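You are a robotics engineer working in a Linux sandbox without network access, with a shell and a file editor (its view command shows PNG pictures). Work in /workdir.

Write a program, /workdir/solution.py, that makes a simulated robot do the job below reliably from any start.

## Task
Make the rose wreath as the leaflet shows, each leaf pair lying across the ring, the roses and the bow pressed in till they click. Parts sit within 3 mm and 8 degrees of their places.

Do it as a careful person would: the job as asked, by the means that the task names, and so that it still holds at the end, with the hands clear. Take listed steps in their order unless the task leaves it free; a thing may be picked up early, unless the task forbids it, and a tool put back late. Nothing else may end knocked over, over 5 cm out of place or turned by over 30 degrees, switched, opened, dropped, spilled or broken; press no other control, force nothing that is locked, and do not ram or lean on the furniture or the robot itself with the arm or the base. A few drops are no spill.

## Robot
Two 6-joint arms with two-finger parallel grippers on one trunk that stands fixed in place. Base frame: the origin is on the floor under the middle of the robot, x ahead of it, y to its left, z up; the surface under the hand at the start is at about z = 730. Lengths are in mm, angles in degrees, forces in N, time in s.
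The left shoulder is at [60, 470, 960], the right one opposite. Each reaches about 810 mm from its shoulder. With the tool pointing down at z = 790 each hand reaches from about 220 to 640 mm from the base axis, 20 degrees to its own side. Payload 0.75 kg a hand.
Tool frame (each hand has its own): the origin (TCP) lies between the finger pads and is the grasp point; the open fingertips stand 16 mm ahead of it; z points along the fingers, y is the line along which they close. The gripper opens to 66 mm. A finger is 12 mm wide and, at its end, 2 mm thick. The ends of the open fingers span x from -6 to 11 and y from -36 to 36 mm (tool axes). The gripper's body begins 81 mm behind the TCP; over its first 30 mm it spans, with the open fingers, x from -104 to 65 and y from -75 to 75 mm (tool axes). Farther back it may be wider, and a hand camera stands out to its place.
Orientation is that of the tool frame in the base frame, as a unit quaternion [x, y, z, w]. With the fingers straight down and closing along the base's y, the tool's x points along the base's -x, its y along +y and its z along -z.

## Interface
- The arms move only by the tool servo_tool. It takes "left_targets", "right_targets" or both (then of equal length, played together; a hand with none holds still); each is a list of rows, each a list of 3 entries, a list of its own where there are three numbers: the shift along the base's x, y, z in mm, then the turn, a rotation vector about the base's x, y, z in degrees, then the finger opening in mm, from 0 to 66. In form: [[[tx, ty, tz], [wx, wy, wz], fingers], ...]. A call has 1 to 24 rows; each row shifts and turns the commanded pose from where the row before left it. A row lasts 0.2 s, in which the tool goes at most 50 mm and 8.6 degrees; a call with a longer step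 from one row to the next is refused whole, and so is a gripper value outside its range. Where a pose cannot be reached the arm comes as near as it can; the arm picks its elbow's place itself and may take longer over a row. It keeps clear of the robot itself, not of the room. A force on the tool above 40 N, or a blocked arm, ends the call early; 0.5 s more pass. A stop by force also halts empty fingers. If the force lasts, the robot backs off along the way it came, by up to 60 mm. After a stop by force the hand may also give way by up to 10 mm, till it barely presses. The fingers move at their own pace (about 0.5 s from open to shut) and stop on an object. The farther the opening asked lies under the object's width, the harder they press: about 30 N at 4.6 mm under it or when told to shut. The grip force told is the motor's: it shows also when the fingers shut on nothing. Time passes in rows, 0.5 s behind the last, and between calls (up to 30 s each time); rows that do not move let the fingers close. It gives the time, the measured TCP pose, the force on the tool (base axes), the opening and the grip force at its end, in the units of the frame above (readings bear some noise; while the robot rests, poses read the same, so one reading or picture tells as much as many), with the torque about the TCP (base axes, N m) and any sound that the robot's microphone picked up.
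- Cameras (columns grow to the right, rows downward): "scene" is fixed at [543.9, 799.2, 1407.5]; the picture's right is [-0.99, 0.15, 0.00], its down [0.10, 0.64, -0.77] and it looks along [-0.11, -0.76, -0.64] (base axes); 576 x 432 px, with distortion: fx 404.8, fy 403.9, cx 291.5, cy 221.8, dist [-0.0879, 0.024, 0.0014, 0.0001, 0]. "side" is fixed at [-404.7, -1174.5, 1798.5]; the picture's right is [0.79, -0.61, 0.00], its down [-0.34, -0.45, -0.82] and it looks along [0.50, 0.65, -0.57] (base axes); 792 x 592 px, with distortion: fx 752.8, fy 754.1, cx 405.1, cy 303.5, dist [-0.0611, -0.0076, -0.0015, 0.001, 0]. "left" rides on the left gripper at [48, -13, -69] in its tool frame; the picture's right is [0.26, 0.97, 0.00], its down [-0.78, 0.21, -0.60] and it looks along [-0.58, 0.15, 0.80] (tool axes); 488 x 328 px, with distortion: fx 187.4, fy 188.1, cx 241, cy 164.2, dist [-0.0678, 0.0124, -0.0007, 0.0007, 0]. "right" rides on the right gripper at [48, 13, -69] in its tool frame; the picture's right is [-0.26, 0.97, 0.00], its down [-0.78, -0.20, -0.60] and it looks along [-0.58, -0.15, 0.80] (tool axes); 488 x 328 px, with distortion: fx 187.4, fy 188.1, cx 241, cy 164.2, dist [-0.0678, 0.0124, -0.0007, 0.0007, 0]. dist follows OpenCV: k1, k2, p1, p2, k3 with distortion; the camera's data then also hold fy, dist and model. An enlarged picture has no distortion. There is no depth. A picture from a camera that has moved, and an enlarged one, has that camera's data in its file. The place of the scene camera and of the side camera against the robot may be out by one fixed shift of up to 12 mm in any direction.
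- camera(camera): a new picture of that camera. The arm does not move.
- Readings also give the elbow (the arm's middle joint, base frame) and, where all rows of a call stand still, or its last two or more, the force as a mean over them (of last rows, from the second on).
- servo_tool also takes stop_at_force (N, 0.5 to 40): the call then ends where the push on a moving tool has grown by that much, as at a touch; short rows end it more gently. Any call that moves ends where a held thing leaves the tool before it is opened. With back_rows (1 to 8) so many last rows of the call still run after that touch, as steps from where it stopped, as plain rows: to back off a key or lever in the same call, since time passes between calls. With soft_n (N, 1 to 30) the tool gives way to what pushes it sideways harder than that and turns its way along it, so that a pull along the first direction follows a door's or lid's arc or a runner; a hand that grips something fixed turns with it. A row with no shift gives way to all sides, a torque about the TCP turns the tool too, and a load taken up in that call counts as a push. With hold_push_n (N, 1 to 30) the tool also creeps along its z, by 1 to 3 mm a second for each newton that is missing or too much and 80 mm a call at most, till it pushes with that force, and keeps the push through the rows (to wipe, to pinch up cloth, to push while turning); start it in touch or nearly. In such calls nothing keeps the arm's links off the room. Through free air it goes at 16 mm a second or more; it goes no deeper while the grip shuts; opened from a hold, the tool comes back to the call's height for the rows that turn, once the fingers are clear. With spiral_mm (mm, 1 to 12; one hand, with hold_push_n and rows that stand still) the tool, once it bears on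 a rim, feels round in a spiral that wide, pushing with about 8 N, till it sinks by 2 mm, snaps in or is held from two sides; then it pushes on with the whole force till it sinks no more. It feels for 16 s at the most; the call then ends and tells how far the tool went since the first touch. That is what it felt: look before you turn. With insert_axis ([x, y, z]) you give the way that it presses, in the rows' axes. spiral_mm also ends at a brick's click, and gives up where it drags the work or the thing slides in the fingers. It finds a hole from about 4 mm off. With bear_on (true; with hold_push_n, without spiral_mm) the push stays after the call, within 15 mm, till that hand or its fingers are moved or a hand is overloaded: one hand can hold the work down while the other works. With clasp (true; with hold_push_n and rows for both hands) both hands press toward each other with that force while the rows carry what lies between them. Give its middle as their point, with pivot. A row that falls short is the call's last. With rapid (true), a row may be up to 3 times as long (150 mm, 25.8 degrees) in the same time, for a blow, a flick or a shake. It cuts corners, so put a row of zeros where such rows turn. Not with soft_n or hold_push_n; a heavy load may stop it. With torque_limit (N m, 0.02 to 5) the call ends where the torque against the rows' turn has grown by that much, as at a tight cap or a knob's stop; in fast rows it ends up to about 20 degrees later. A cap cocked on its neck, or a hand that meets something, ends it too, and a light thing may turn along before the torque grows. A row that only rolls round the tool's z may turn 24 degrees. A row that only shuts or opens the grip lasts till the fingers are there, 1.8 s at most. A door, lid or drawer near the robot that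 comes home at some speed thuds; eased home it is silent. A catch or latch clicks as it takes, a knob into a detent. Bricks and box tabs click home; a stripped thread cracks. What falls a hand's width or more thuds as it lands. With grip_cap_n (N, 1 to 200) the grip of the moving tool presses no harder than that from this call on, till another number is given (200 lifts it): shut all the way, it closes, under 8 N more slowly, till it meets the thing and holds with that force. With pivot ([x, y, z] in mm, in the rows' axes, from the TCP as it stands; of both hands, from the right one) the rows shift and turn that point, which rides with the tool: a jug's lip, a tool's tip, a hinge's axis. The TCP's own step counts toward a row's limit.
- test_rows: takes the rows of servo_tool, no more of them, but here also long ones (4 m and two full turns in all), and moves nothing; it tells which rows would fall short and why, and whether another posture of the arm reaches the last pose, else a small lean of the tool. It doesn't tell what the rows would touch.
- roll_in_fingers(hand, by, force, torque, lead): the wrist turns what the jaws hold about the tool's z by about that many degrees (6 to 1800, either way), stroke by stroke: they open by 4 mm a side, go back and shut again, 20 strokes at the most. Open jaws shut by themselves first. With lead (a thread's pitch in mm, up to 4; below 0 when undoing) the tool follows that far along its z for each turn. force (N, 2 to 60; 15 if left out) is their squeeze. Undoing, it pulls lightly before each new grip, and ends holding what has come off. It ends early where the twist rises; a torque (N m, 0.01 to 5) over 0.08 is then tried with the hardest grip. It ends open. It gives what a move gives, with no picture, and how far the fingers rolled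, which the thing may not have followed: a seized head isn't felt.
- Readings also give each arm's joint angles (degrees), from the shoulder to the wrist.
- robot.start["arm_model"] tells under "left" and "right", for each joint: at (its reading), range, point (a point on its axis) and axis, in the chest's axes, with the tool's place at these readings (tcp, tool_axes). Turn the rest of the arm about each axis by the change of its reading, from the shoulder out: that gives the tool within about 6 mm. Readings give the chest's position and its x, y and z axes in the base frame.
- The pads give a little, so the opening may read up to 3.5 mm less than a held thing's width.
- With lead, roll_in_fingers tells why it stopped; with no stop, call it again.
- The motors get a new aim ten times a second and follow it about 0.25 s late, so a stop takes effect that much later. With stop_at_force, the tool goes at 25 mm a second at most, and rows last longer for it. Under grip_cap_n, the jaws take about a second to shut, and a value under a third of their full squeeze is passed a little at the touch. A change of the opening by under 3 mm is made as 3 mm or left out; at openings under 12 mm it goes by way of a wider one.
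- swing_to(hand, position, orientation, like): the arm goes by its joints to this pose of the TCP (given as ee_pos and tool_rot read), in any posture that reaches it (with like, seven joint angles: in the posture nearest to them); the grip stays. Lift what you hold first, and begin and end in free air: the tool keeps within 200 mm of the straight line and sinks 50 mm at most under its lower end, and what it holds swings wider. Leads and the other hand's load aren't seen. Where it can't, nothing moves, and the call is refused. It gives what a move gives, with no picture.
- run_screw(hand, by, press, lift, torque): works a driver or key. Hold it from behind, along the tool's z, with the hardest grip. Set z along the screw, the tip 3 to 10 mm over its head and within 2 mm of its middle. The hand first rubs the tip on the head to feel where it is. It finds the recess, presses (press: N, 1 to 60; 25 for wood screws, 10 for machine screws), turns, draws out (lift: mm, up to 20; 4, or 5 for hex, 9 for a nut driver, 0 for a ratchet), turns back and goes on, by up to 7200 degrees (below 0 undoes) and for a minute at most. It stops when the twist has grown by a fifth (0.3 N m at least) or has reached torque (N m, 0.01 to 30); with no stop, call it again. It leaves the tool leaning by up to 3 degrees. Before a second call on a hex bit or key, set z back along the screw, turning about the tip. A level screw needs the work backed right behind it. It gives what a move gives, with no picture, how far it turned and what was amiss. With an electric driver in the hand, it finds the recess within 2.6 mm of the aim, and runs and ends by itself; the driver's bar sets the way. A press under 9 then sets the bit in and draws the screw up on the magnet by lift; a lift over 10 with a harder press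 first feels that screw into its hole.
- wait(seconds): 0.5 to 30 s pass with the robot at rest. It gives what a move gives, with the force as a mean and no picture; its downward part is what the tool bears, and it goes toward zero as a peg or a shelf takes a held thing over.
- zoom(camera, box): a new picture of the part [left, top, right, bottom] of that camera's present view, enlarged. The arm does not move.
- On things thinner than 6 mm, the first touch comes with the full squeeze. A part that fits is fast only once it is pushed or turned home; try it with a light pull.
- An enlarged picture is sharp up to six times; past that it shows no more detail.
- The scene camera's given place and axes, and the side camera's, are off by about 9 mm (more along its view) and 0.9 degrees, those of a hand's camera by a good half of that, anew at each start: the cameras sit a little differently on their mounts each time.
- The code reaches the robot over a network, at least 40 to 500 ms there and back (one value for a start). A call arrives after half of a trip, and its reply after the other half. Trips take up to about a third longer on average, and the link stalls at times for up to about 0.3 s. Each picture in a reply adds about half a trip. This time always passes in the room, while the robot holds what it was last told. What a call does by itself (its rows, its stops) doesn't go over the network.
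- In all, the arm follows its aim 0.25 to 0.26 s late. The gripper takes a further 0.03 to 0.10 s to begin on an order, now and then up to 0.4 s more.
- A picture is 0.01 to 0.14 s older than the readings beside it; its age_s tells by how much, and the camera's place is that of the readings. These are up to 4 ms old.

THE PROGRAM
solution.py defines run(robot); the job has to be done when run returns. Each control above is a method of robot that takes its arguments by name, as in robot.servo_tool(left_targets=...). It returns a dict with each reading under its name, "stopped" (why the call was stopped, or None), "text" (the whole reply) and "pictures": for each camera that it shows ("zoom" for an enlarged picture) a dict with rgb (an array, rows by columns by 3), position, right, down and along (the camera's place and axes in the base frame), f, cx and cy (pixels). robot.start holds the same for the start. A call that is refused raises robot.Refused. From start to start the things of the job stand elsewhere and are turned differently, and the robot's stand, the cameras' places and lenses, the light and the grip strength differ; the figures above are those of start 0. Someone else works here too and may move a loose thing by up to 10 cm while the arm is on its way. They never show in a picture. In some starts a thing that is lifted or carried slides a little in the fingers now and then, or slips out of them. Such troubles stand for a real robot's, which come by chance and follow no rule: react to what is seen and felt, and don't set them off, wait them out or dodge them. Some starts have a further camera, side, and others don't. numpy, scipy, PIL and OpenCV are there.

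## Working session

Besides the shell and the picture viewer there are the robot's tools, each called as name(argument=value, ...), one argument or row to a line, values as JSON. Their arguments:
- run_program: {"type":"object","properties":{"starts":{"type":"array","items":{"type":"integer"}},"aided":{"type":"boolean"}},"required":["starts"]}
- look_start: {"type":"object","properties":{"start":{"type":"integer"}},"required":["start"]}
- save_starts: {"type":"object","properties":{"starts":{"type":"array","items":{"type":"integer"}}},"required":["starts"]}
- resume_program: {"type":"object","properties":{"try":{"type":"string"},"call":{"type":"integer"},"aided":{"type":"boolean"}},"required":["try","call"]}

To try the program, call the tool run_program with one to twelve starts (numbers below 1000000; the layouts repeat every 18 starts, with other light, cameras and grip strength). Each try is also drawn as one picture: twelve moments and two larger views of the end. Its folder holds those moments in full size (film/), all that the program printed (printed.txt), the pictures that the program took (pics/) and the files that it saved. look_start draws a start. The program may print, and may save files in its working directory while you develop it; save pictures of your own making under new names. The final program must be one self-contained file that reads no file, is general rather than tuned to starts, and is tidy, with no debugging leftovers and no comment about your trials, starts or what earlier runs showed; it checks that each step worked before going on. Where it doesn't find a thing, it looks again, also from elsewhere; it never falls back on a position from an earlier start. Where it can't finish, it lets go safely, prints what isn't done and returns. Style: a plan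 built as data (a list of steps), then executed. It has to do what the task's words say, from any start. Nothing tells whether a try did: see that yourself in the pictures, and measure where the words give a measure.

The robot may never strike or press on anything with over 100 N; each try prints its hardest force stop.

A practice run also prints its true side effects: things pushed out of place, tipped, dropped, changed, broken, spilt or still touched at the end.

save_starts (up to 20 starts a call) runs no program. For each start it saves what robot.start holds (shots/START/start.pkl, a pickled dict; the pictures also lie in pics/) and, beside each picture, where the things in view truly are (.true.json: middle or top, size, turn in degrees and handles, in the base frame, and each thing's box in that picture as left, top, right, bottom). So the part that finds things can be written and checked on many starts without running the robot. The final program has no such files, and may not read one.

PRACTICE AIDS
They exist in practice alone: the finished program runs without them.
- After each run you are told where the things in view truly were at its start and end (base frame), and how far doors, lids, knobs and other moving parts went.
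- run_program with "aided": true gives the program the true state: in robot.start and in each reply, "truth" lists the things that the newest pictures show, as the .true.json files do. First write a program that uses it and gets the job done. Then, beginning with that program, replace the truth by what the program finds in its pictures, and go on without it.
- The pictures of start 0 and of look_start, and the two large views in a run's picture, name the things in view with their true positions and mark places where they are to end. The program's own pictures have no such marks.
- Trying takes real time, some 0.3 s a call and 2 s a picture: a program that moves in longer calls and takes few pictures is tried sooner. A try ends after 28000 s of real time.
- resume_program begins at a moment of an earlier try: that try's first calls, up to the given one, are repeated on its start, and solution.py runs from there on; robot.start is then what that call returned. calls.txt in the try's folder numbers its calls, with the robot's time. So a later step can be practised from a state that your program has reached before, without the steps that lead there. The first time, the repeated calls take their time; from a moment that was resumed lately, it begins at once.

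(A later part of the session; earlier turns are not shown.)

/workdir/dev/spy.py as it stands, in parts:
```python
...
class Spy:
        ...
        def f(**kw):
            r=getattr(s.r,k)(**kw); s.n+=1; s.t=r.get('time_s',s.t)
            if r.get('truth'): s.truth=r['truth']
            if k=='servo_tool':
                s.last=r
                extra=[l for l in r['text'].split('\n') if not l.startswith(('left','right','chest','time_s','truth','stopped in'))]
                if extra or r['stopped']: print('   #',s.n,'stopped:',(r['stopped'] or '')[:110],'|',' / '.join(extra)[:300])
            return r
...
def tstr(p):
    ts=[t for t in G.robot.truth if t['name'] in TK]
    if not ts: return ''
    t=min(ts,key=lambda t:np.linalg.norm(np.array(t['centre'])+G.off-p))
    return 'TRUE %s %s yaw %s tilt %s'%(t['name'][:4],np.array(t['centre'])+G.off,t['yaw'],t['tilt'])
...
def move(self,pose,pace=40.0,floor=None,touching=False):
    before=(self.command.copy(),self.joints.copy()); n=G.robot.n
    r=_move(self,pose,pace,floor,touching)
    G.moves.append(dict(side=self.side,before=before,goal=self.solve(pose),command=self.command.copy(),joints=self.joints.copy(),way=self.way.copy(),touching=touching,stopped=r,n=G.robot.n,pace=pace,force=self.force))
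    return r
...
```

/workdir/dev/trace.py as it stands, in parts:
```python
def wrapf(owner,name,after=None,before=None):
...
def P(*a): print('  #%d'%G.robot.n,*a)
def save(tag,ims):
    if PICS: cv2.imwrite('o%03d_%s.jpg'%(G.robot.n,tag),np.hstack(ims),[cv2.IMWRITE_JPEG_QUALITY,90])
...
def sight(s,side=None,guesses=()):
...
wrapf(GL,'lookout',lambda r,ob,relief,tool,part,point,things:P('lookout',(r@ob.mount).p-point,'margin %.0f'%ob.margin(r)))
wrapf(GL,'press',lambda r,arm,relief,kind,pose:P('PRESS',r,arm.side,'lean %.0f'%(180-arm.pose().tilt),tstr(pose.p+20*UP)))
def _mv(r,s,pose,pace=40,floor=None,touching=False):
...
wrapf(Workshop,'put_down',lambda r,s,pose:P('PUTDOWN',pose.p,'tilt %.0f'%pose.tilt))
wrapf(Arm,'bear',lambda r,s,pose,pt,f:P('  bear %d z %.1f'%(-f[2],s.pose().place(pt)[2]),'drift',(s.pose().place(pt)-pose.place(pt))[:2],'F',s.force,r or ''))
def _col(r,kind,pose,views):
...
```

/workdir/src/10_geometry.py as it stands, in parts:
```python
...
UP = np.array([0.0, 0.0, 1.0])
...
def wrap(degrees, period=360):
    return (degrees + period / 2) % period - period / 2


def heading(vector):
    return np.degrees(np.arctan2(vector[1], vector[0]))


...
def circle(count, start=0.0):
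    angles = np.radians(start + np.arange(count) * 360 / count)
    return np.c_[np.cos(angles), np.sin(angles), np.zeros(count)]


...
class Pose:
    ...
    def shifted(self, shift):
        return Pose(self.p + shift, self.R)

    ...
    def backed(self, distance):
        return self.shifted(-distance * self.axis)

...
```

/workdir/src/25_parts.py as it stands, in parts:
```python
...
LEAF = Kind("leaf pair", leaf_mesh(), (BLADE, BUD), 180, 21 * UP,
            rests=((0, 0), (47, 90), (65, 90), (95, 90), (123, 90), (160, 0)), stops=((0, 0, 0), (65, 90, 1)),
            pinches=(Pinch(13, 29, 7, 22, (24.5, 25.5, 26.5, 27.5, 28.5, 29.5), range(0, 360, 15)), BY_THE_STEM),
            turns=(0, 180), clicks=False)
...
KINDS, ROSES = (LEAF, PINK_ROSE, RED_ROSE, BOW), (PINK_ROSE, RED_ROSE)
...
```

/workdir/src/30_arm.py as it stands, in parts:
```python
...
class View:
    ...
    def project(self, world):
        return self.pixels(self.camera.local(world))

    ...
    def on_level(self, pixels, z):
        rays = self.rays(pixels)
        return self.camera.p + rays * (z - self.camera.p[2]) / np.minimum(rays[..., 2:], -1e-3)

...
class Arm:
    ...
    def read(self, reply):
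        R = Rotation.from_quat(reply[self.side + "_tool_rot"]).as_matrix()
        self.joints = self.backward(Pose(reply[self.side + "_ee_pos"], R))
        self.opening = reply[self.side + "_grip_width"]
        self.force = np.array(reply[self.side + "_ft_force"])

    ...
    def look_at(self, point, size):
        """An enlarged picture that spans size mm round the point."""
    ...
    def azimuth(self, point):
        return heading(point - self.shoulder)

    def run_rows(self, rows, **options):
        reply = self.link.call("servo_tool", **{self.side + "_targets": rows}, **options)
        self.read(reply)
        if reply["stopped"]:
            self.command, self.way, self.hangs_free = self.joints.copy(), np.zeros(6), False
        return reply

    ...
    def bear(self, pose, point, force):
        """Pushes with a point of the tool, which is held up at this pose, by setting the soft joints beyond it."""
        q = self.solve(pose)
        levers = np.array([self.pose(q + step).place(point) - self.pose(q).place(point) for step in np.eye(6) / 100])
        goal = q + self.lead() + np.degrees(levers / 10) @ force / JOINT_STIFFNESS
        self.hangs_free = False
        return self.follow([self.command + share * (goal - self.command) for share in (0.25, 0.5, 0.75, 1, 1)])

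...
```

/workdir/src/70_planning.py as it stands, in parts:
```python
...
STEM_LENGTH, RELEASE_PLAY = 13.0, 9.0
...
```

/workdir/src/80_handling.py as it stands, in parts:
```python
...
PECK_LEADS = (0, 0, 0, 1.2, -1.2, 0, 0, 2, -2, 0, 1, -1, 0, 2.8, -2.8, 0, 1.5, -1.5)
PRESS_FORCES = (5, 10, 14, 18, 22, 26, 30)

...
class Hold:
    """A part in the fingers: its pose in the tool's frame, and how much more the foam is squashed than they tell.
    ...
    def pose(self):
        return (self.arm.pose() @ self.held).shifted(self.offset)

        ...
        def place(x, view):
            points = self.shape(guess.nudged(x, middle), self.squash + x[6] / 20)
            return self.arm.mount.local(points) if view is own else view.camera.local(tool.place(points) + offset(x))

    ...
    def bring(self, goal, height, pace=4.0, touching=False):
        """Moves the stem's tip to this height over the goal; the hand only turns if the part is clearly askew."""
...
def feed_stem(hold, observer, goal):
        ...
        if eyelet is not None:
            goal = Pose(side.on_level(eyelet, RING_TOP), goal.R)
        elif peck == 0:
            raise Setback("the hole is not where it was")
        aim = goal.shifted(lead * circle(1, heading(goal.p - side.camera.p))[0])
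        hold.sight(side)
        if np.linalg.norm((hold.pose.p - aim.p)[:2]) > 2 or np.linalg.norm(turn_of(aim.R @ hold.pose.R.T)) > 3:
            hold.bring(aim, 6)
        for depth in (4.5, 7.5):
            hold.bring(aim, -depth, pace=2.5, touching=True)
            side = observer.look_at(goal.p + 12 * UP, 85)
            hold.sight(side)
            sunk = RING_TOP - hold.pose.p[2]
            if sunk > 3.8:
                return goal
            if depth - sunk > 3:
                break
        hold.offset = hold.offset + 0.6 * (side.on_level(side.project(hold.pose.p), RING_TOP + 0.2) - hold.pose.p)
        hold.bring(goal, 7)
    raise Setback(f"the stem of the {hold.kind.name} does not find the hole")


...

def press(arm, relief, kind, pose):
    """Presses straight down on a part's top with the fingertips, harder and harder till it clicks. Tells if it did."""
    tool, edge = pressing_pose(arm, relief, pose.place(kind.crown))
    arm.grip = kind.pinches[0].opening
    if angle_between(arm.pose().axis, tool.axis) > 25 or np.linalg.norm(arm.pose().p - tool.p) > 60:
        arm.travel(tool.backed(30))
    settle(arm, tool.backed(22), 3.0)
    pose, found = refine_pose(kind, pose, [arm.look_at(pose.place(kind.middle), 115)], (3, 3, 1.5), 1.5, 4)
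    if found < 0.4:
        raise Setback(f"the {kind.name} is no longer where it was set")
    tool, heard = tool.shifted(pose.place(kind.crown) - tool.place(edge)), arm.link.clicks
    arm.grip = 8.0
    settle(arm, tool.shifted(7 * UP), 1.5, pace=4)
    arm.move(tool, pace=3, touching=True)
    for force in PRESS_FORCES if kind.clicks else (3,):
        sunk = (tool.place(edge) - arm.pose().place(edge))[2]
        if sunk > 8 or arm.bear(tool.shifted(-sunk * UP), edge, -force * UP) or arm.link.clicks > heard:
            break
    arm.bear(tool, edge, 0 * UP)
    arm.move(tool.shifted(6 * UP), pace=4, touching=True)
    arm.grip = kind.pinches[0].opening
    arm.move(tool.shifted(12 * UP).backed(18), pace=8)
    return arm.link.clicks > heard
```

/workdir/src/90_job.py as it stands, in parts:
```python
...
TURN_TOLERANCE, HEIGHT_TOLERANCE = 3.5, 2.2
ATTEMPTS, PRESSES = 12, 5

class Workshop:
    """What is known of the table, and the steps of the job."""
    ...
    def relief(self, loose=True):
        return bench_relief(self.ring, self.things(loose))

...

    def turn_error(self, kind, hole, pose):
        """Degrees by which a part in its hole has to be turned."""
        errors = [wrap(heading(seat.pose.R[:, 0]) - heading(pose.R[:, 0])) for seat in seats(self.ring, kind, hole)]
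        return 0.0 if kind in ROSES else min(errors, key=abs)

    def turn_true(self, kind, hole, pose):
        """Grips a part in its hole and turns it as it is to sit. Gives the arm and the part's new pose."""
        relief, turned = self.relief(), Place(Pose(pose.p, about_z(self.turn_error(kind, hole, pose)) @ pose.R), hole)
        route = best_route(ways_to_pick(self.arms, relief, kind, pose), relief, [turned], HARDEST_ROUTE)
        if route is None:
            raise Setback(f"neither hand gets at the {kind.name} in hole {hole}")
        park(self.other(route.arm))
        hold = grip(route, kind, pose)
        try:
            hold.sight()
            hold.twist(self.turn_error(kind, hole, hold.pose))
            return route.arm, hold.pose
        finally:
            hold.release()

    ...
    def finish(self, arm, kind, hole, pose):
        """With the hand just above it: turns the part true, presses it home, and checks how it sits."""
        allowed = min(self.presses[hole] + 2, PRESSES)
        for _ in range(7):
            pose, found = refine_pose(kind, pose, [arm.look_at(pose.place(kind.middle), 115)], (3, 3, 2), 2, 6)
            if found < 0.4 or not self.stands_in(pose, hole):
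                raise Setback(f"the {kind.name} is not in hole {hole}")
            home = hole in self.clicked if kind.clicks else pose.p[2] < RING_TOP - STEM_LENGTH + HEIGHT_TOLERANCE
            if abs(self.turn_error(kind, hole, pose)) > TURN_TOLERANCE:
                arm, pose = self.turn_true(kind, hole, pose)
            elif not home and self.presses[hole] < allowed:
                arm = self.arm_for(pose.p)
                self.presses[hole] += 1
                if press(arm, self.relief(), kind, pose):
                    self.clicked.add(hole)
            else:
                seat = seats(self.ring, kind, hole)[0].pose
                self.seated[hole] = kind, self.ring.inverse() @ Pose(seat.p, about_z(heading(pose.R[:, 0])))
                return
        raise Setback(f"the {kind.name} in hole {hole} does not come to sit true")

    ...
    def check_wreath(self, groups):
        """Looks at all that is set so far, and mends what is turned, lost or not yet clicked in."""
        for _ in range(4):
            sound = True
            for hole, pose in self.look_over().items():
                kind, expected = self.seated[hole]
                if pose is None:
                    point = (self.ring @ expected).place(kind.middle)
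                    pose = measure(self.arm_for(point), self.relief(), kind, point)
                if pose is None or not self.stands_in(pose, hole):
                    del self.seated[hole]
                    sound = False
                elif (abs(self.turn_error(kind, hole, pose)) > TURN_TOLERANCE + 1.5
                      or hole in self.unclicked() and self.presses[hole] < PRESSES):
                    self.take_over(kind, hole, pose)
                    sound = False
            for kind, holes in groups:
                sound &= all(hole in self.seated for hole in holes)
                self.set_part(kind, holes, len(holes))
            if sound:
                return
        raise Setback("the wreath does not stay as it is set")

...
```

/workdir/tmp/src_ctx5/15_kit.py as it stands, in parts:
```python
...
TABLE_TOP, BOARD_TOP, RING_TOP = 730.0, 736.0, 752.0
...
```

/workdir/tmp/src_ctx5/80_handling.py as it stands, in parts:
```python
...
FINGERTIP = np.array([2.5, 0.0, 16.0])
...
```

```bash
cd /workdir; f=runs/029_start2/log.txt; awk '/^  #9[5-9][0-9] |^  #100[0-7] /' $f | grep -vE 'settle|colours' | sed 's/sq [-0-9.]* //' | cut -c1-215 | tail -42; cat dev/pecks.py
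```

```text
  #950 refine 0.84 d [-0.8  0.  -0.1] tip [606.1 -85.7 740.2] c [605.5 -86.3 759.7] yaw -148.3 tilt 0.6 TRUE pink [606.1 -86.5 760. ] yaw -151.0 tilt 0
  #956 recognise 0.92 tip [493.  229.1 738.6] c [493.4 229.7 758.1] yaw 57.0 tilt 0.3 TRUE red  [494.1 228.5 759. ] yaw -90.0 tilt 0
  #956 route 0.86 left hole 3 spin 36 pitch -22 h 27.0 roll 0 picklean 22 margins 29 13 [529.3  53.3 739. ] tilt 0 w 44
  #960 refine 0.89 d [ 0.2 -0.3 -0.2] tip [493.3 228.9 738.5] c [493.6 229.4 757.9] yaw 56.1 tilt 0.5 TRUE red  [494.1 228.5 759. ] yaw -90.0 tilt 0
  #969 sight f 0.88 0.88 g 30.7 dheld [ 1.8  0.5 -0.3] [0.6 1.6 0.5] off [0. 0. 0.] tip [494.8 227.5 796.9] c [494.9 228.5 816.3] yaw 55.7 tilt 1.5 TRUE red  [495.1 227.5 816. ] yaw -90.0 tilt 4
  #973 sight f 0.88 g 30.0 dheld [ 0.3 -0.3  0.3] [0.9 0.9 0.2] off [0. 0. 0.] tip [529.   54.2 789.1] c [528.3  54.7 808.5] yaw 120.7 tilt 1.0 TRUE red  [529.1  53.5 808. ] yaw -25.0 tilt 3
  #973 lookout [-225.8 -202.4  134.2] margin 8
  #975 bring 11 rel [-1.  -0.  10.8]
  #976 eyelet moved [ 2.3 -0.7  0. ]
  #977 sight f 0.93 g 42.0 dheld [-0.9 -1.4 -0.4] [ 2.8 -1.9  1.6] off [-0.3  0.7  0.6] rel [-4.9  3.4 12.3] rot [ 3.9 -0.4 -0.6] F [-1.3  0.7  2.1] [528.1  53.5 783. ] yaw -25.0 tilt 4
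  #978 bring 6 rel [-1.6  0.4  2.5]
  #979 bring -4.5 rel [ 0.4 -0.1 -1.5]
  #981 sight f 0.87 g 42.4 dheld [-0.   0.1 -0. ] [-0.1 -0.1 -0.2] off [-0.4  0.6  0.3] rel [ 0.1  0.1 -0.3] rot [ 0.1 -0.1  0.3] F [-4.7  4.9  2.7] [532.1  52.5 771. ] yaw -24.0 tilt 0
  #982 bring 7 rel [ 2.2 -1.7  9.5]
  #983 eyelet moved [0.8 0.2 0. ]
  #984 sight f 0.92 g 42.4 dheld [ 0.2 -0.4 -0.1] [0.8 0.2 0.3] off [-1.  -0.  -0.1] rel [ 1.2 -1.5 11. ] rot [ 0.4 -1.2  0.2] F [ 3.4 -2.4 -2.7] [535.1  51.5 782. ] yaw -24.0 tilt 0
  #985 bring -4.5 rel [ 1.5  0.2 -1.7]
  #987 sight f 0.86 g 42.4 dheld [-1.6 -0.  -0.8] [ 0.2 -3.2 -0.5] off [-0.9  0.1  0.3] rel [-0.1  1.4  0.5] rot [1.5 1.2 0.3] F [ 2.3 -1.4  4.3] [534.1  53.5 772. ] yaw -24.0 tilt 2
  #988 bring 7 rel [0.1 1.6 4.5]
  #989 eyelet moved [-0.5 -0.6  0. ]
  #990 sight f 0.90 g 42.2 dheld [-0.1 -0.  -0.1] [ 0.  -0.2  0.2] off [-0.6  0.1 -0.1] rel [0.1 2.4 6.1] rot [1.8 1.4 0.1] F [ 2.  -2.  -3.2] [534.1  53.5 777. ] yaw -24.0 tilt 3
  #991 bring 6 rel [-0.4  1.5  4.4]
  #992 bring -4.5 rel [ 0.9  0.7 -1.5]
  #994 sight f 0.86 g 42.4 dheld [-1.6  0.1 -0.8] [ 0.3 -3.4 -0.5] off [-0.4  0.2  0.3] rel [-0.8  1.7  0.4] rot [1.8 3.1 0.3] F [-3.9  4.9  3.9] [533.1  52.5 772. ] yaw -25.0 tilt 4
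  #995 bring 7 rel [-0.6  2.   6.9]
  #996 eyelet moved [-0.2  0.1  0. ]
  #997 sight f 0.91 g 42.4 dheld [ 0.1 -0.2 -0.1] [0.3 0.1 0.5] off [-0.3  0.4  0.1] rel [-1.1  2.6  8.3] rot [ 0.3 -0.1 -0.2] F [ 6.2 -5.5 -2.7] [531.1  54.5 780. ] yaw -25.0 tilt 1
  #998 bring 6 rel [-2.3  1.3  2.2]
  #999 bring -4.5 rel [ 0.6 -0.2 -1.6]
  #1001 sight f 0.87 g 42.4 dheld [-2.1 -0.1 -1.3] [ 0.6 -4.6 -0.7] off [-0.3  0.5  0.4] rel [-2.1  1.1  0.3] rot [2.3 4.1 0.5] F [-4.   3.3  4. ] [533.1  52.5 771. ] yaw -25.0 tilt 5
  #1002 bring 7 rel [-1.   0.3  7.1]
  #1003 eyelet moved [ 0.  -0.1  0. ]
  #1004 sight f 0.91 g 42.4 dheld [ 0.1 -0.2 -0. ] [0.3 0.3 0.3] off [-0.2  0.5  0.1] rel [-1.2  1.   8.3] rot [ 0.3 -0.  -0. ] F [ 6.2 -4.5 -2.8] [531.1  52.5 780. ] yaw -25.0 tilt 2
  #1005 bring -4.5 rel [-0.  -0.3 -2.9]
  #1007 sight f 0.88 g 42.4 dheld [-0.1  0.1 -0. ] [-0.1 -0.1 -0.1] off [0.  0.4 0.6] rel [-0.1  0.2 -1.5] rot [ 0.1 -0.  -0.2] F [-2.1  4.2  2.4] [531.1  50.5 770. ] yaw -25.0 tilt 2
import re,sys,glob,numpy as np
np.set_printoptions(suppress=True,precision=1,linewidth=200)
def vec(s): return np.array([float(x) for x in s.split()])
for f in sys.argv[1:]:
    L=open(f).read().split('\n'); cur=None; depth=None; name=''
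    def flush():
        if cur and cur['p']: print(f[5:-8],cur['name'],cur['r'],'|',' '.join(cur['p']))
    for l in L:
        if l.startswith('set '): name=l[4:8]
        m=re.search(r'route [\d.]+ (\w)\w+ hole (\w+) spin (\S+) pitch (\S+)',l)
        if m: flush(); cur=dict(name=name,r='%s h%s s%s p%s'%m.groups(),p=[]); depth=None
        m=re.search(r'bring (\S+) rel',l)
        if m: depth=float(m.group(1))
        m=re.search(r'sight .* rel \[(.*?)\] rot .* F \[(.*?)\]',l)
        if m and depth is not None and depth<-2 and cur:
            r=vec(m.group(1)); F=vec(m.group(2)); cur['p'].append('%s(%.1f,%.1f;%.1f;%.0fN)'%('' if depth>-5 else '+',r[0],r[1],r[2],F[2]))
    flush()
```

```bash
cd /workdir; python3 dev/pecks.py runs/029_start{1,7,15}/log.txt | cut -c5-260
```

```text
start1 leaf l h2 s-90 p30 | (-0.2,1.0;-3.0;2N) +(-0.6,0.5;-6.5;1N)
start1 leaf r h0 s15 p-22 | (-1.4,0.2;-4.6;2N)
start1 leaf r h4 s-15 p-22 | (1.4,1.3;1.0;7N) (-3.3,-1.1;-7.0;2N)
start1 leaf r h12 s-90 p24 | (-1.7,0.1;-5.7;2N)
start1 leaf r h6 s0 p2 | (-0.4,-0.8;-5.5;1N)
start1 leaf r h10 s0 p2 | (0.9,-0.8;0.5;8N) (0.1,0.4;-2.9;2N) +(-0.4,0.1;-6.6;2N)
start1 leaf r h8 s0 p2 | (0.1,0.0;-3.8;2N) +(0.4,-0.1;-7.6;1N)
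start1 pink l h9 s36 p30 | (0.8,0.2;-2.6;1N) +(0.9,-0.3;-1.8;2N) (-0.6,-0.0;0.5;4N) (-0.4,0.2;0.3;5N) (-1.0,-2.4;-2.1;2N) +(-2.3,1.4;-10.5;2N)
start1 pink l h1 s36 p24 | (2.3,-1.3;0.5;1N) (0.9,-0.1;-1.6;3N) +(-3.2,-0.0;-10.2;1N)
start1 pink l h5 s0 p2 | (0.4,-0.1;-1.0;2N) (-0.8,0.5;-2.1;2N) +(-0.4,-0.6;-4.9;0N)
start1 pink r h13 s-180 p30 | (-0.5,0.2;-5.0;1N)
start1 red  l h3 s-72 p-6 | (0.3,0.5;-1.9;1N) +(0.2,-0.8;-3.5;2N) (-0.3,-0.1;2.0;7N) (-1.4,0.1;0.8;4N) (-0.8,0.4;0.6;4N) (-0.6,0.7;-3.3;2N) +(-0.6,-0.5;-5.2;2N)
start1 red  l h11 s-180 p48 | (-0.7,-0.1;-1.9;2N) +(0.7,-1.7;-1.3;4N) (0.5,-0.5;0.5;2N) (-0.4,-1.2;-0.5;2N) (0.2,0.3;0.6;5N) (-0.5,-1.1;-1.1;3N) (-1.1,-1.5;1.0;6N) (1.2,-1.7;0.6;2N) (-1.0,-0.7;0.2;6N) (0.0,-0.2;-1.5;2N) (-0.1,-2.6;1.1;4N) (1.6,-2.0;0.9;2N)
start1 bow  l h7 s-180 p-6 | (-0.5,1.5;0.2;8N) (-0.1,-0.2;-2.0;2N) +(-0.6,0.1;-5.5;2N)
start7 leaf r h12 s-90 p35 | (1.6,1.1;0.1;3N) (1.6,2.8;0.3;4N) (2.2,2.2;0.1;1N) (1.0,2.4;0.3;4N) (-0.3,-0.3;-4.9;1N)
start7 leaf r h6 s-90 p40 | (0.2,0.4;-5.0;0N)
start7 leaf r h10 s0 p24 | (1.8,0.7;-3.8;2N)
start7 leaf r h8 s-180 p-14 | (-0.3,0.5;-1.6;2N) +(1.3,-1.6;-5.3;2N)
start7 leaf l h2 s-240 p-22 | (-0.5,0.9;-5.2;2N)
start7 leaf l h0 s-210 p35 | (0.0,0.5;-2.2;3N) +(1.2,-0.7;-3.6;2N) (1.9,-1.0;1.7;4N) (1.8,0.8;1.0;6N) (-2.1,-1.6;-1.8;2N) +(-1.9,-3.3;-3.0;3N) (1.6,0.1;1.8;4N) (0.9,-0.1;1.1;5N) (1.1,-0.2;0.7;4N) (0.6,-1.2;0.4;4N) (1.1,-2.5;-0.2;3N) (2.2,-1.0;0.3;4N) (1.1,
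start7 leaf l h4 s0 p-22 | (1.1,0.3;-5.7;2N)
start7 pink l h1 s-180 p-29 | (2.1,0.2;0.2;3N) (0.7,0.1;-4.3;1N)
start7 pink l h9 s-108 p48 | (1.5,0.5;1.3;4N) (-0.3,0.1;-4.2;2N)
start7 pink l h5 s-144 p2 | (-1.5,-2.6;-5.1;0N)
start7 pink l h13 s-72 p44 | (0.2,-0.2;-3.4;2N) +(0.6,0.0;-5.6;2N)
start7 red  l h3 s0 p-6 | (-0.1,0.9;-2.2;1N) +(-0.5,0.5;-6.7;1N)
start7 red  l h11 s-108 p40 | (-0.2,0.8;-5.0;1N)
start7 bow  l h7 s0 p-6 | (2.5,-2.0;1.3;8N) (-0.6,-1.3;-1.4;2N) (2.1,-0.6;1.4;9N) (-0.4,0.7;0.7;7N) (0.3,0.9;-4.7;1N)
start15 leaf r h2 s0 p24 | (-0.2,0.2;-4.2;1N)
start15 leaf r h0 s15 p-22 | (-0.1,0.9;-1.3;4N) (1.8,0.2;1.2;5N) (1.5,0.6;0.6;5N) (-0.8,1.7;-0.2;5N) (-1.3,-0.6;-5.4;2N)
start15 leaf r h4 s-195 p-22 | (0.5,-0.6;-4.7;2N)
start15 leaf r h12 s-180 p2 | (0.2,1.1;-1.9;3N) +(-0.4,0.0;-7.0;2N)
start15 leaf r h6 s-180 p2 | (0.4,-0.3;-4.0;1N)
start15 leaf r h10 s-180 p2 | (-0.7,0.9;-4.6;1N)
start15 leaf r h8 s0 p2 | (0.4,-0.3;-4.4;2N)
start15 pink l h5 s-144 p17 | (1.4,0.3;0.5;5N) (-0.5,0.3;-3.5;2N) +(0.2,-1.0;-4.0;1N)
start15 pink r h13 s0 p-50 | (-0.1,-0.4;-3.7;2N) +(-0.2,-0.6;-6.7;3N)
start15 pink r h9 s-180 p55 | (1.7,-5.6;-4.0;3N)
start15 pink l h1 s-108 p48 | (0.6,-0.2;-3.1;2N) +(0.3,-0.4;-6.4;1N)
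start15 red  l h3 s0 p-22 | (-0.3,0.4;-3.7;1N) +(-0.5,-0.1;-7.2;1N)
start15 red  r h11 s72 p-29 | (-0.6,0.5;-3.9;2N)
start15 bow  r h7 s0 p-29 | (0.5,-0.4;-6.3;2N)
```

```bash
cd /workdir; python3 - <<'EOF'
p='/workdir/src/80_handling.py'; s=open(p).read()
a=s.index('        for depth in (4.5, 7.5):'); b=s.index('        hold.bring(goal, 7)')
s=s[:a]+'''        sunk = -np.inf
        for depth in (4.5, 7.5, 10.5, 13):
            hold.bring(aim, -depth, pace=2.5, touching=True)
            side = observer.look_at(goal.p + 12 * UP, 85)
            hold.sight(side)
            before, sunk = sunk, RING_TOP - hold.pose.p[2]
            if sunk > 3.8:
                return goal
            aside = np.linalg.norm((hold.pose.p - aim.p)[:2])
            if sunk < before + 0.4 or sunk < 0.4 and (aside > 1.3 or hold.arm.force[2] > 3.5):
                break
        correction = side.on_level(side.project(hold.pose.p), RING_TOP + 0.3) - hold.pose.p
        hold.offset = hold.offset + 0.6 * correction / max(np.linalg.norm(correction) / 2, 1)
'''+s[b:]
open(p,'w').write(s)
p='/workdir/src/90_job.py'; s=open(p).read()
a=s.index('    def turn_error'); b=s.index('    def turn_true')
s=s[:a]+'''    def turn_error(self, kind, pose):
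        """Degrees by which a part in its hole has to be turned."""
        errors = [wrap(heading(pose.p - self.ring.p) + spin - heading(pose.R[:, 0])) for spin in kind.turns]
        return 0.0 if kind in ROSES else min(errors, key=abs)

'''+s[b:]
s=s.replace("turn_error(kind, hole, ","turn_error(kind, ")
open(p,'w').write(s)
p='/workdir/src/80_handling.py'; s=open(p).read()
s=s.replace("PRESS_FORCES = (5, 10, 14, 18, 22, 26, 30)","PRESS_FORCES, PRESS_LEADS = (5, 10, 14, 17, 20, 23, 27), (0, 2, -1.5, 3.5, 0, 1, -3, 2.5)")
s=s.replace("def press(arm, relief, kind, pose):","def press(arm, relief, kind, pose, lead):")
s=s.replace('''harder and harder till it clicks. Tells if it did."""''','''harder and harder till it clicks. Tells if it did.

    lead moves the fingertips so many mm away from the arm's base.
    """''')
s=s.replace('''    tool, heard = tool.shifted(pose.place(kind.crown) - tool.place(edge)), arm.link.clicks
''','''    top, heard = pose.place(kind.crown) + lead * circle(1, arm.azimuth(pose.p))[0], arm.link.clicks
    tool, against = tool.shifted(top - tool.place(edge)), np.zeros(3)
''')
s=s.replace('''        sunk = (tool.place(edge) - arm.pose().place(edge))[2]
        if sunk > 8 or arm.bear(tool.shifted(-sunk * UP), edge, -force * UP) or arm.link.clicks > heard:
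            break
''','''        drift = arm.pose().place(edge) - top
        against = np.clip(against - drift * [0.8, 0.8, 0], -8, 8)
        if drift[2] < -8 or arm.bear(tool.shifted(against + drift * UP), edge, -force * UP) or arm.link.clicks > heard:
            break
''')
open(p,'w').write(s)
p='/workdir/src/90_job.py'; s=open(p).read()
s=s.replace("ATTEMPTS, PRESSES = 12, 5","ATTEMPTS = 12").replace("min(self.presses[hole] + 2, PRESSES)","min(self.presses[hole] + 3, len(PRESS_LEADS))").replace("self.presses[hole] < PRESSES","self.presses[hole] < len(PRESS_LEADS)")
s=s.replace("if press(arm, self.relief(), kind, pose):","if press(arm, self.relief(), kind, pose, PRESS_LEADS[self.presses[hole] - 1]):")
s=s.replace("        for _ in range(7):\n            pose, found","        for _ in range(9):\n            pose, found")
open(p,'w').write(s)
p='/workdir/dev/trace.py'; s=open(p).read()
s=s.replace("lambda r,arm,relief,kind,pose:P('PRESS'","lambda r,arm,relief,kind,pose,lead:P('PRESS'")
s=s.replace("wrapf(Arm,'bear',lambda r,s,pose,pt,f:P('  bear %d z %.1f'%(-f[2],s.pose().place(pt)[2]),'drift',(s.pose().place(pt)-pose.place(pt))[:2]","wrapf(Arm,'bear',lambda r,s,pose,pt,f:P('  bear %d'%-f[2],'at',s.pose().place(pt),'aim',pose.place(pt)[:2]")
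open(p,'w').write(s)
EOF
cat > dev/x11.py <<'EOF'
def _release(s):
    def see(tag):
        v=s.arm.look_at(p0+20*UP,100); save('rel_'+tag,[v.rgb[...,::-1]]); P('REL',tag,'tip',s.arm.pose().place(FINGERTIP)-p0,'g',s.arm.opening,tstr(p0+16*UP))
    p0=s.pose.p; see('a')
    for i,os_ in enumerate(([1.5]*3,[5,5],[RELEASE_PLAY])):
        s.arm.grip=float(s.pinch.width+os_[0]); s.arm.run_rows([[[0,0,0],[0,0,0],s.pinch.width+o] for o in os_]); see('o%d'%i)
    s.arm.move(s.arm.pose().backed(32),pace=6); see('b')
Hold.release=_release
def build_plan():
    return [("clear",Workshop.clear_hands,()),("ring",Workshop.find_ring,()),("cal",Workshop.calibrate_arm,(0,)),("cal",Workshop.calibrate_arm,(1,))]+[("set leaf",Workshop.set_part,(LEAF,(h,),1)) for h in (0,4)]
EOF
./b.sh dev/spy.py dev/trace.py dev/x11.py
```

```text
(no output)
```

run_program(
  starts=[0,3,1],
  aided=true,
)

```text
start 0: the program ran to its end; ended at 243 s after 178 calls; force stops 0; side effects: none; picture: runs/030_start0/film.png
truly, at the start (base frame, mm): leaf pair middle [381.0, -189.0, 745.0], turned 33.0 degrees; leaf pair middle [593.0, -223.0, 752.0], turned 122.0 degrees; leaf pair middle [473.0, -225.0, 755.0], turned -90.0 degrees; leaf pair middle [535.0, -225.0, 755.0], turned -90.0 degrees; leaf pair middle [378.0, -376.0, 752.0], turned 96.0 degrees; leaf pair middle [496.0, -418.0, 746.0], turned -13.0 degrees; leaf pair middle [548.0, -360.0, 752.0], turned 12.0 degrees; ribbon bow middle [541.0, 198.0, 747.0], turned 152.0 degrees; pink rose middle [364.0, 355.0, 759.0], turned -90.0 degrees; red rose middle [578.0, 372.0, 756.0], turned -16.0 degrees; pink rose middle [499.0, 444.0, 750.0], turned -116.0 degrees; pink rose middle [364.0, 275.0, 759.0],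 turned -90.0 degrees; red rose middle [401.0, 448.0, 750.0], turned 36.0 degrees; pink rose middle [578.0, 276.0, 756.0], turned 130.0 degrees; wreath ring middle [483.0, 0.0, 744.0], turned -90.0 degrees; wreath project board middle [464.0, 0.0, 741.0], turned -90.0 degrees
truly, at the end (base frame, mm): leaf pair middle [570.0, -2.0, 755.0], turned 0.0 degrees; leaf pair middle [593.0, -223.0, 752.0], turned 122.0 degrees; leaf pair middle [448.0, 96.0, 755.0], turned -78.0 degrees; leaf pair middle [535.0, -225.0, 755.0], turned -90.0 degrees; leaf pair middle [378.0, -376.0, 752.0], turned 96.0 degrees; leaf pair middle [496.0, -418.0, 746.0], turned -13.0 degrees; leaf pair middle [548.0, -360.0, 752.0], turned 12.0 degrees; ribbon bow middle [541.0, 198.0, 747.0], turned 152.0 degrees; pink rose middle [364.0, 355.0, 759.0], turned -90.0 degrees; red rose middle [578.0, 372.0, 756.0], turned -16.0 degrees; pink rose middle [499.0, 444.0, 750.0], turned -116.0 degrees; pink rose middle [364.0, 275.0, 759.0], turned -90.0 degrees; red rose middle [401.0, 448.0, 750.0], turned 36.0 degrees; pink rose middle [578.0, 276.0, 756.0], turned 130.0 degrees; wreath project board middle [464.0, 0.0, 741.0], turned -90.0 degrees; wreath ring middle [483.0, -2.0, 744.0], turned -90.0 degrees

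start 3: the program ran to its end; ended at 284 s after 190 calls; force stops 0; side effects: none; picture: runs/030_start3/film.png
truly, at the start (base frame, mm): leaf pair middle [309.0, -333.0, 743.0], turned 79.0 degrees; leaf pair middle [411.0, -225.0, 755.0], turned -90.0 degrees; leaf pair middle [381.0, -449.0, 746.0], turned 63.0 degrees; leaf pair middle [561.0, -278.0, 752.0], turned 78.0 degrees; leaf pair middle [349.0, -340.0, 755.0], turned -90.0 degrees; leaf pair middle [411.0, -340.0, 755.0], turned -90.0 degrees; leaf pair middle [465.0, -419.0, 746.0], turned 79.0 degrees; ribbon bow middle [350.0, 200.0, 756.0], turned -90.0 degrees; pink rose middle [415.0, 394.0, 756.0], turned -36.0 degrees; red rose middle [585.0, 356.0, 756.0], turned -163.0 degrees; pink rose middle [585.0, 442.0, 750.0], turned -31.0 degrees; pink rose middle [485.0, 433.0, 750.0], turned 177.0 degrees; red rose middle [449.0, 274.0, 759.0], turned -90.0 degrees; pink rose middle [588.0, 272.0, 756.0], turned -147.0 degrees; wreath ring middle [483.0, 0.0, 744.0], turned -90.0 degrees; wreath project board middle [464.0, 0.0, 741.0], turned -90.0 degrees
truly, at the end (base frame, mm): leaf pair middle [309.0, -333.0, 743.0], turned 79.0 degrees; leaf pair middle [570.0, 0.0, 755.0], turned 180.0 degrees; leaf pair middle [381.0, -449.0, 746.0], turned 63.0 degrees; leaf pair middle [449.0, 99.0, 755.0], turned 99.0 degrees; leaf pair middle [349.0, -340.0, 755.0], turned -90.0 degrees; leaf pair middle [411.0, -340.0, 755.0], turned -90.0 degrees; leaf pair middle [465.0, -419.0, 746.0], turned 79.0 degrees; ribbon bow middle [350.0, 200.0, 756.0], turned -90.0 degrees; pink rose middle [415.0, 394.0, 756.0], turned -36.0 degrees; red rose middle [585.0, 356.0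, 756.0], turned -163.0 degrees; pink rose middle [585.0, 442.0, 750.0], turned -31.0 degrees; pink rose middle [485.0, 433.0, 750.0], turned 177.0 degrees; red rose middle [449.0, 274.0, 759.0], turned -90.0 degrees; pink rose middle [588.0, 272.0, 756.0], turned -147.0 degrees; wreath project board middle [464.0, 0.0, 741.0], turned -90.0 degrees; wreath ring middle [483.0, 1.0, 744.0], turned -91.0 degrees

start 1: the program ran to its end; ended at 408 s after 209 calls; force stops 0; side effects: none; picture: runs/030_start1/film.png
truly, at the start (base frame, mm): leaf pair middle [298.0, -243.0, 745.0], turned -148.0 degrees; leaf pair middle [237.0, -305.0, 746.0], turned 98.0 degrees; leaf pair middle [519.0, -416.0, 752.0], turned -164.0 degrees; leaf pair middle [525.0, -331.0, 752.0], turned 146.0 degrees; leaf pair middle [429.0, -493.0, 746.0], turned 102.0 degrees; leaf pair middle [317.0, -493.0, 746.0], turned -168.0 degrees; leaf pair middle [365.0, -350.0, 752.0], turned -130.0 degrees; ribbon bow middle [280.0, 129.0, 747.0], turned -113.0 degrees; pink rose middle [305.0, 388.0, 750.0], turned 134.0 degrees; red rose middle [386.0, 368.0, 744.0], turned 24.0 degrees; pink rose middle [325.0, 269.0, 756.0], turned 44.0 degrees; pink rose middle [520.0, 391.0, 750.0], turned 93.0 degrees; red rose middle [399.0, 224.0, 759.0], turned -90.0 degrees; pink rose middle [526.0, 227.0, 756.0], turned 156.0 degrees; wreath ring middle [433.0, -50.0, 744.0], turned -90.0 degrees; wreath project board middle [414.0, -50.0, 741.0], turned -90.0 degrees
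truly, at the end (base frame, mm): leaf pair middle [520.0, -50.0, 755.0], turned 179.0 degrees; leaf pair middle [227.0, -248.0, 739.0], turned 106.0 degrees; leaf pair middle [519.0, -416.0, 752.0], turned -164.0 degrees; leaf pair middle [398.0, 48.0, 755.0], turned 102.0 degrees; leaf pair middle [429.0, -493.0, 746.0], turned 102.0 degrees; leaf pair middle [317.0, -493.0, 746.0], turned -168.0 degrees; leaf pair middle [365.0, -350.0, 752.0], turned -130.0 degrees; ribbon bow middle [280.0, 130.0, 747.0], turned -113.0 degrees; pink rose middle [305.0, 388.0, 750.0], turned 134.0 degrees; red rose middle [386.0, 368.0, 744.0], turned 25.0 degrees; pink rose middle [325.0, 269.0, 756.0], turned 44.0 degrees; pink rose middle [520.0, 391.0, 750.0], turned 93.0 degrees; red rose middle [399.0, 224.0, 759.0], turned -90.0 degrees; pink rose middle [526.0, 227.0, 756.0], turned 156.0 degrees; wreath project board middle [414.0, -50.0, 741.0], turned -90.0 degrees; wreath ring middle [433.0, -50.0, 744.0], turned -90.0 degrees
```

```bash
cd /workdir; for s in 0 3 1; do grep -E 'route|REL|twist|setback|PUTD' runs/030_start$s/log.txt | cut -c1-140; done
```

```text
  #83 route 5.32 right hole 0 spin -105 pitch 48 h 28.5 roll 0 picklean 20 margins 32 5 [561.1   9.  739. ] tilt 0 w 13
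  #106 twist 0.0 sink 5.6 [562.9   8.9 742.8] F [-4.9 -2.5  2.7]
  #107 REL a tip [ 0.9  4.6 24.7] g 6.7 TRUE leaf [562.1   8.  760. ] yaw 0.0 tilt 1
  #109 REL o0 tip [ 1.2  4.3 24.4] g 14.7 TRUE leaf [562.1   9.  755. ] yaw 0.0 tilt 0
  #111 REL o1 tip [ 1.3  3.5 21.9] g 17.7 TRUE leaf [561.1   9.  755. ] yaw 0.0 tilt 0
  #113 REL o2 tip [ 1.5  3.7 22.5] g 21.7 TRUE leaf [561.1   9.  755. ] yaw 0.0 tilt 0
  #115 REL b tip [ -3.3 -18.2  45.2] g 21.7 TRUE leaf [561.1   9.  755. ] yaw 0.0 tilt 0
  #123 route 3.82 right hole 4 spin -210 pitch -29 h 25.5 roll 0 picklean 30 margins 13 3 [438.9 106.5 739. ] tilt 0 w 13
  #146 twist 0.0 sink 6.2 [438.8 105.8 743.5] F [1.  0.3 1.9]
  #147 REL a tip [ 0.3  1.9 22.1] g 6.5 TRUE leaf [439.1 106.  760. ] yaw -79.0 tilt 0
  #149 REL o0 tip [-0.3  1.1 18.3] g 14.5 TRUE leaf [439.1 106.  755. ] yaw -79.0 tilt 0
  #151 REL o1 tip [-0.7  0.3 17.5] g 18.5 TRUE leaf [439.1 106.  755. ] yaw -79.0 tilt 0
  #153 REL o2 tip [-1.1  0.3 16.1] g 22.6 TRUE leaf [439.1 106.  756. ] yaw -80.0 tilt 5
  #155 REL b tip [ -5.1 -14.9  46.3] g 22.6 TRUE leaf [439.1 106.  755. ] yaw -81.0 tilt 0
  #168 twist 2.5 sink 0.0 [441.5 104.4 739.9] F [ 1.2 -1.2 -2.6]
  #169 REL a tip [-1.3 -1.8 23.6] g 6.6 TRUE leaf [441.1 104.  759. ] yaw -78.0 tilt 2
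  #171 REL o0 tip [-1.3 -2.  24.2] g 14.6 TRUE leaf [441.1 105.  755. ] yaw -78.0 tilt 0
  #173 REL o1 tip [-1.3 -2.1 24.3] g 17.6 TRUE leaf [440.1 105.  755. ] yaw -78.0 tilt 0
  #175 REL o2 tip [-1.1 -2.4 24.6] g 21.6 TRUE leaf [440.1 105.  755. ] yaw -78.0 tilt 0
  #177 REL b tip [-1.1 -2.6 56.1] g 21.6 TRUE leaf [440.1 105.  755. ] yaw -78.0 tilt 0
  #84 route 3.65 right hole 0 spin -150 pitch -35 h 25.5 roll 0 picklean 35 margins 29 5 [569.5   3.3 739. ] tilt 0 w 13
  #107 twist 0.0 sink 5.4 [571.2   2.  742.7] F [-3.5 -3.8  2.7]
  #108 REL a tip [ 2.   1.5 22.2] g 6.5 TRUE leaf [570.5   1.3 759. ] yaw -179.0 tilt 1
  #110 REL o0 tip [ 1.7  1.  20.2] g 14.4 TRUE leaf [570.5   2.3 756. ] yaw -179.0 tilt 1
  #112 REL o1 tip [ 2.8  2.4 21.3] g 17.5 TRUE leaf [570.5   2.3 755. ] yaw -180.0 tilt 0
  #114 REL o2 tip [ 1.9  1.2 20. ] g 21.7 TRUE leaf [570.5   2.3 755. ] yaw -180.0 tilt 0
  #116 REL b tip [-13.9  -8.6  47.6] g 21.7 TRUE leaf [570.5   2.3 755. ] yaw -180.0 tilt 0
  #126 route 3.93 right hole 4 spin -210 pitch -35 h 25.5 roll 0 picklean 35 margins 15 5 [447.3 100.8 739. ] tilt 0 w 13
  #180 twist 0.0 sink 5.5 [450.7 102.3 743.5] F [-4.  -4.6  1.9]
  #181 REL a tip [-1.2  2.9 21.6] g 6.8 TRUE leaf [449.5 102.3 759. ] yaw 99.0 tilt 1
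  #183 REL o0 tip [-1.4  2.4 19.9] g 14.8 TRUE leaf [449.5 102.3 755. ] yaw 99.0 tilt 0
  #185 REL o1 tip [-1.3  2.5 19.9] g 17.9 TRUE leaf [449.5 102.3 755. ] yaw 99.0 tilt 0
  #187 REL o2 tip [-1.1  2.4 19.7] g 21.7 TRUE leaf [449.5 102.3 755. ] yaw 99.0 tilt 0
  #189 REL b tip [ -4.3 -16.4  46.7] g 21.7 TRUE leaf [449.5 102.3 755. ] yaw 99.0 tilt 0
  #84 route 9.59 right hole None spin -75 pitch 70 h 28.5 roll 0 picklean 14 margins 38 16 [392.7 -23.7 737.9] tilt 65 w 13
  #102 REL a tip [ -0.2 -24.7   7.9] g 6.9 TRUE leaf [391.7 -39.7 746. ] yaw 1.0 tilt 65
  #104 REL o0 tip [  1.2 -25.5   7.5] g 14.9 TRUE leaf [392.7 -38.7 745. ] yaw 2.0 tilt 65
  #106 REL o1 tip [ -0.4 -27.1   5.6] g 17.8 TRUE leaf [392.7 -38.7 745. ] yaw 2.0 tilt 65
  #108 REL o2 tip [ -0.4 -27.1   5.4] g 21.8 TRUE leaf [392.7 -38.7 745. ] yaw 2.0 tilt 65
  #110 REL b tip [ -7.2 -27.6  37.1] g 21.8 TRUE leaf [392.7 -38.7 745. ] yaw 2.0 tilt 65
  #110 PUTDOWN [392.7 -23.7 737.9] tilt 65
  #118 route 3.28 right hole 0 spin 90 pitch -35 h 26.5 roll 0 picklean 30 margins 24 12 [507.7 -52.7 739. ] tilt 0 w 13
  #157 twist 0.0 sink 5.4 [510.3 -51.8 744.1] F [1.2 1.  1.3]
  #158 REL a tip [-0.9  3.5 25.6] g 6.3 TRUE leaf [509.7 -52.7 761. ] yaw 180.0 tilt 1
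  #160 REL o0 tip [-2.   3.  22.9] g 14.2 TRUE leaf [508.7 -51.7 755. ] yaw 180.0 tilt 0
  #162 REL o1 tip [-2.1  2.5 22.1] g 18.2 TRUE leaf [508.7 -51.7 755. ] yaw 180.0 tilt 0
  #164 REL o2 tip [-3.4  2.4 21.6] g 22.1 TRUE leaf [508.7 -51.7 755. ] yaw 180.0 tilt 0
  #166 REL b tip [ -3.2 -14.8  50.5] g 22.1 TRUE leaf [508.7 -51.7 755. ] yaw 180.0 tilt 0
  #175 route 0.88 right hole 4 spin -195 pitch -22 h 24.5 roll 0 picklean 22 margins 18 14 [385.5  44.8 739. ] tilt 0 w 13
  #199 twist 0.0 sink 6.6 [388.6  44.6 743.7] F [-2.9 -1.6  2.2]
  #200 REL a tip [-0.2  2.2 20.8] g 6.6 TRUE leaf [387.7  44.3 759. ] yaw 102.0 tilt 1
  #202 REL o0 tip [-0.7  1.1 17.5] g 14.5 TRUE leaf [386.7  45.3 755. ] yaw 102.0 tilt 0
  #204 REL o1 tip [-0.8  0.9 17.4] g 18.5 TRUE leaf [386.7  45.3 755. ] yaw 102.0 tilt 0
  #206 REL o2 tip [-1.2  0.9 17.5] g 21.4 TRUE leaf [386.7  45.3 755. ] yaw 102.0 tilt 0
  #208 REL b tip [ -2.  -11.3  47.3] g 21.4 TRUE leaf [386.7  45.3 755. ] yaw 102.0 tilt 0
```

```bash
cd /workdir; python3 dev/pecks.py runs/030_start{0,3,1}/log.txt | cut -c5-330;  f=runs/030_start3/log.txt; awk '/^  #1[4-7][0-9] /' $f | grep -vE 'settle|colours' | sed 's/sq [-0-9.]* //; s/dheld.*off/off/' | cut -c1-185 | head -50
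```

```text
start0 leaf r h0 s-105 p48 | (-0.2,-0.4;-4.9;2N)
start0 leaf r h4 s-210 p-29 | (-1.6,-0.5;-4.3;1N)
start3 leaf r h0 s-150 p-35 | (-1.4,0.4;-5.1;2N)
start3 leaf r h4 s-210 p-35 | (1.1,1.1;1.0;5N) (1.6,1.2;0.6;4N) (0.0,0.9;-1.3;3N) +(0.6,1.4;-1.2;4N) (1.9,2.3;1.0;5N) (-0.5,0.0;-5.0;1N)
start1 leaf r h0 s90 p-35 | (-0.6,0.4;-3.6;1N) +(1.4,2.2;-3.2;2N) (-0.7,1.1;-2.6;1N) +(-0.2,1.1;-5.1;1N)
start1 leaf r h4 s-195 p-22 | (-1.2,0.4;-3.9;2N)
  #142 sight f 0.85 g 6.5 off [0. 0. 0.] tip [447.  101.7 788.3] c [446.9 101.8 804.8] yaw 103.1 tilt 0.4 TRUE leaf [447.5 102.3 804. ] yaw 102.0 tilt 0
  #142 lookout [-300.6  -40.3  134.2] margin 45
  #144 bring 11 rel [ 1.4 -0.7 11.4]
  #145 eyelet moved [3.9 0.6 0. ]
  #146 sight f 0.86 g 6.5 off [0.3 0.3 0.5] rel [-2.4 -0.3 11.5] rot [ 0.5 -1.  -0.3] F [1.6 1.3 1. ] [448.5 100.3 779. ] yaw 102.0 tilt 0
  #147 bring 6 rel [-0.4 -0.7  4.9]
  #148 bring -4.5 rel [1.5 0.6 0.8]
  #150 sight f 0.85 g 6.5 off [0.3 0.3 0.7] rel [1.1 1.1 1. ] rot [-0.5 -0.9 -1.2] F [-6.7 -6.8  4.8] [452.5 102.3 768. ] yaw 101.0 tilt 1
  #151 bring 7 rel [ 1.  -0.2  7.9]
  #152 eyelet moved [-0.2  0.1  0. ]
  #153 sight f 0.83 g 6.5 off [1.4 0.4 0.4] rel [0.7 0.5 8. ] rot [-0.7 -1.4 -1.5] F [ 6.3  7.8 -2.7] [450.5 101.3 776. ] yaw 101.0 tilt 1
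  #154 bring -4.5 rel [2.  0.9 0.2]
  #156 sight f 0.83 g 6.5 off [1.5 0.2 0.6] rel [1.6 1.2 0.6] rot [-0.7 -1.2 -2.6] F [-1.9 -1.2  3.9] [451.5 102.3 768. ] yaw 100.0 tilt 1
  #157 bring 7 rel [ 1.1 -1.6  5.5]
  #158 eyelet moved [-0.  -0.1  0. ]
  #159 sight f 0.83 g 6.5 off [1.8 0.2 0.2] rel [ 0.9 -0.5  5.9] rot [-0.  0. -1.] F [-1.5  0.2 -1.9] [450.5 100.3 774. ] yaw 101.0 tilt 1
  #160 bring -4.5 rel [ 0.3  0.6 -1.9]
  #162 sight f 0.85 g 6.5 off [1.9 0.1 0.4] rel [ 0.   0.9 -1.3] rot [-0.6 -0.2 -1.5] F [-5.5 -7.2  3. ] [449.5 102.3 767. ] yaw 101.0 tilt 1
  #163 bring -7.5 rel [ 0.8  1.5 -1.6]
  #165 sight f 0.83 g 6.5 off [1.9 0.1 0.4] rel [ 0.6  1.4 -1.2] rot [-1.6  0.2 -3.1] F [-0.1  1.1  4.3] [450.5 103.3 767. ] yaw 99.0 tilt 2
  #166 bring 7 rel [ 1.  -2.3  7. ]
  #167 eyelet moved [1.3 0.9 0. ]
  #168 sight f 0.81 g 6.8 off [0.6 0.1 0.2] rel [-0.4 -2.7  7.2] rot [-0.8  0.  -3.5] F [ 0.6  0.9 -1.6] [451.5  99.3 775. ] yaw 97.0 tilt 2
  #169 bring 6 rel [ 0.8 -0.7  4.6]
  #170 bring -4.5 rel [2.2 1.9 0.5]
  #172 sight f 0.82 g 6.8 off [0.5 0.1 0.1] rel [1.9 2.3 1. ] rot [ 0.3 -0.7 -0.7] F [-4.5 -6.5  4.6] [455.5 104.3 768. ] yaw 100.0 tilt 1
  #173 bring 7 rel [2.1 0.6 8.1]
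  #174 eyelet moved [ 0. -0.  0.]
  #175 sight f 0.84 g 6.8 off [ 1.4  0.5 -0.5] rel [1.6 1.2 8.3] rot [ 0.2 -0.9 -1. ] F [ 6.7  9.1 -2.9] [452.5 103.3 776. ] yaw 100.0 tilt 1
  #176 bring 6 rel [ 1.8 -0.3  6.9]
  #177 bring -4.5 rel [ 0.1 -0.5 -5.2]
  #179 sight f 0.80 g 6.8 off [ 1.3  0.7 -0.7] rel [-0.5  0.  -5. ] rot [ 0.1 -0.6 -1.3] F [1.2 1.6 1.2] [449.5 101.3 762. ] yaw 99.0 tilt 1
```

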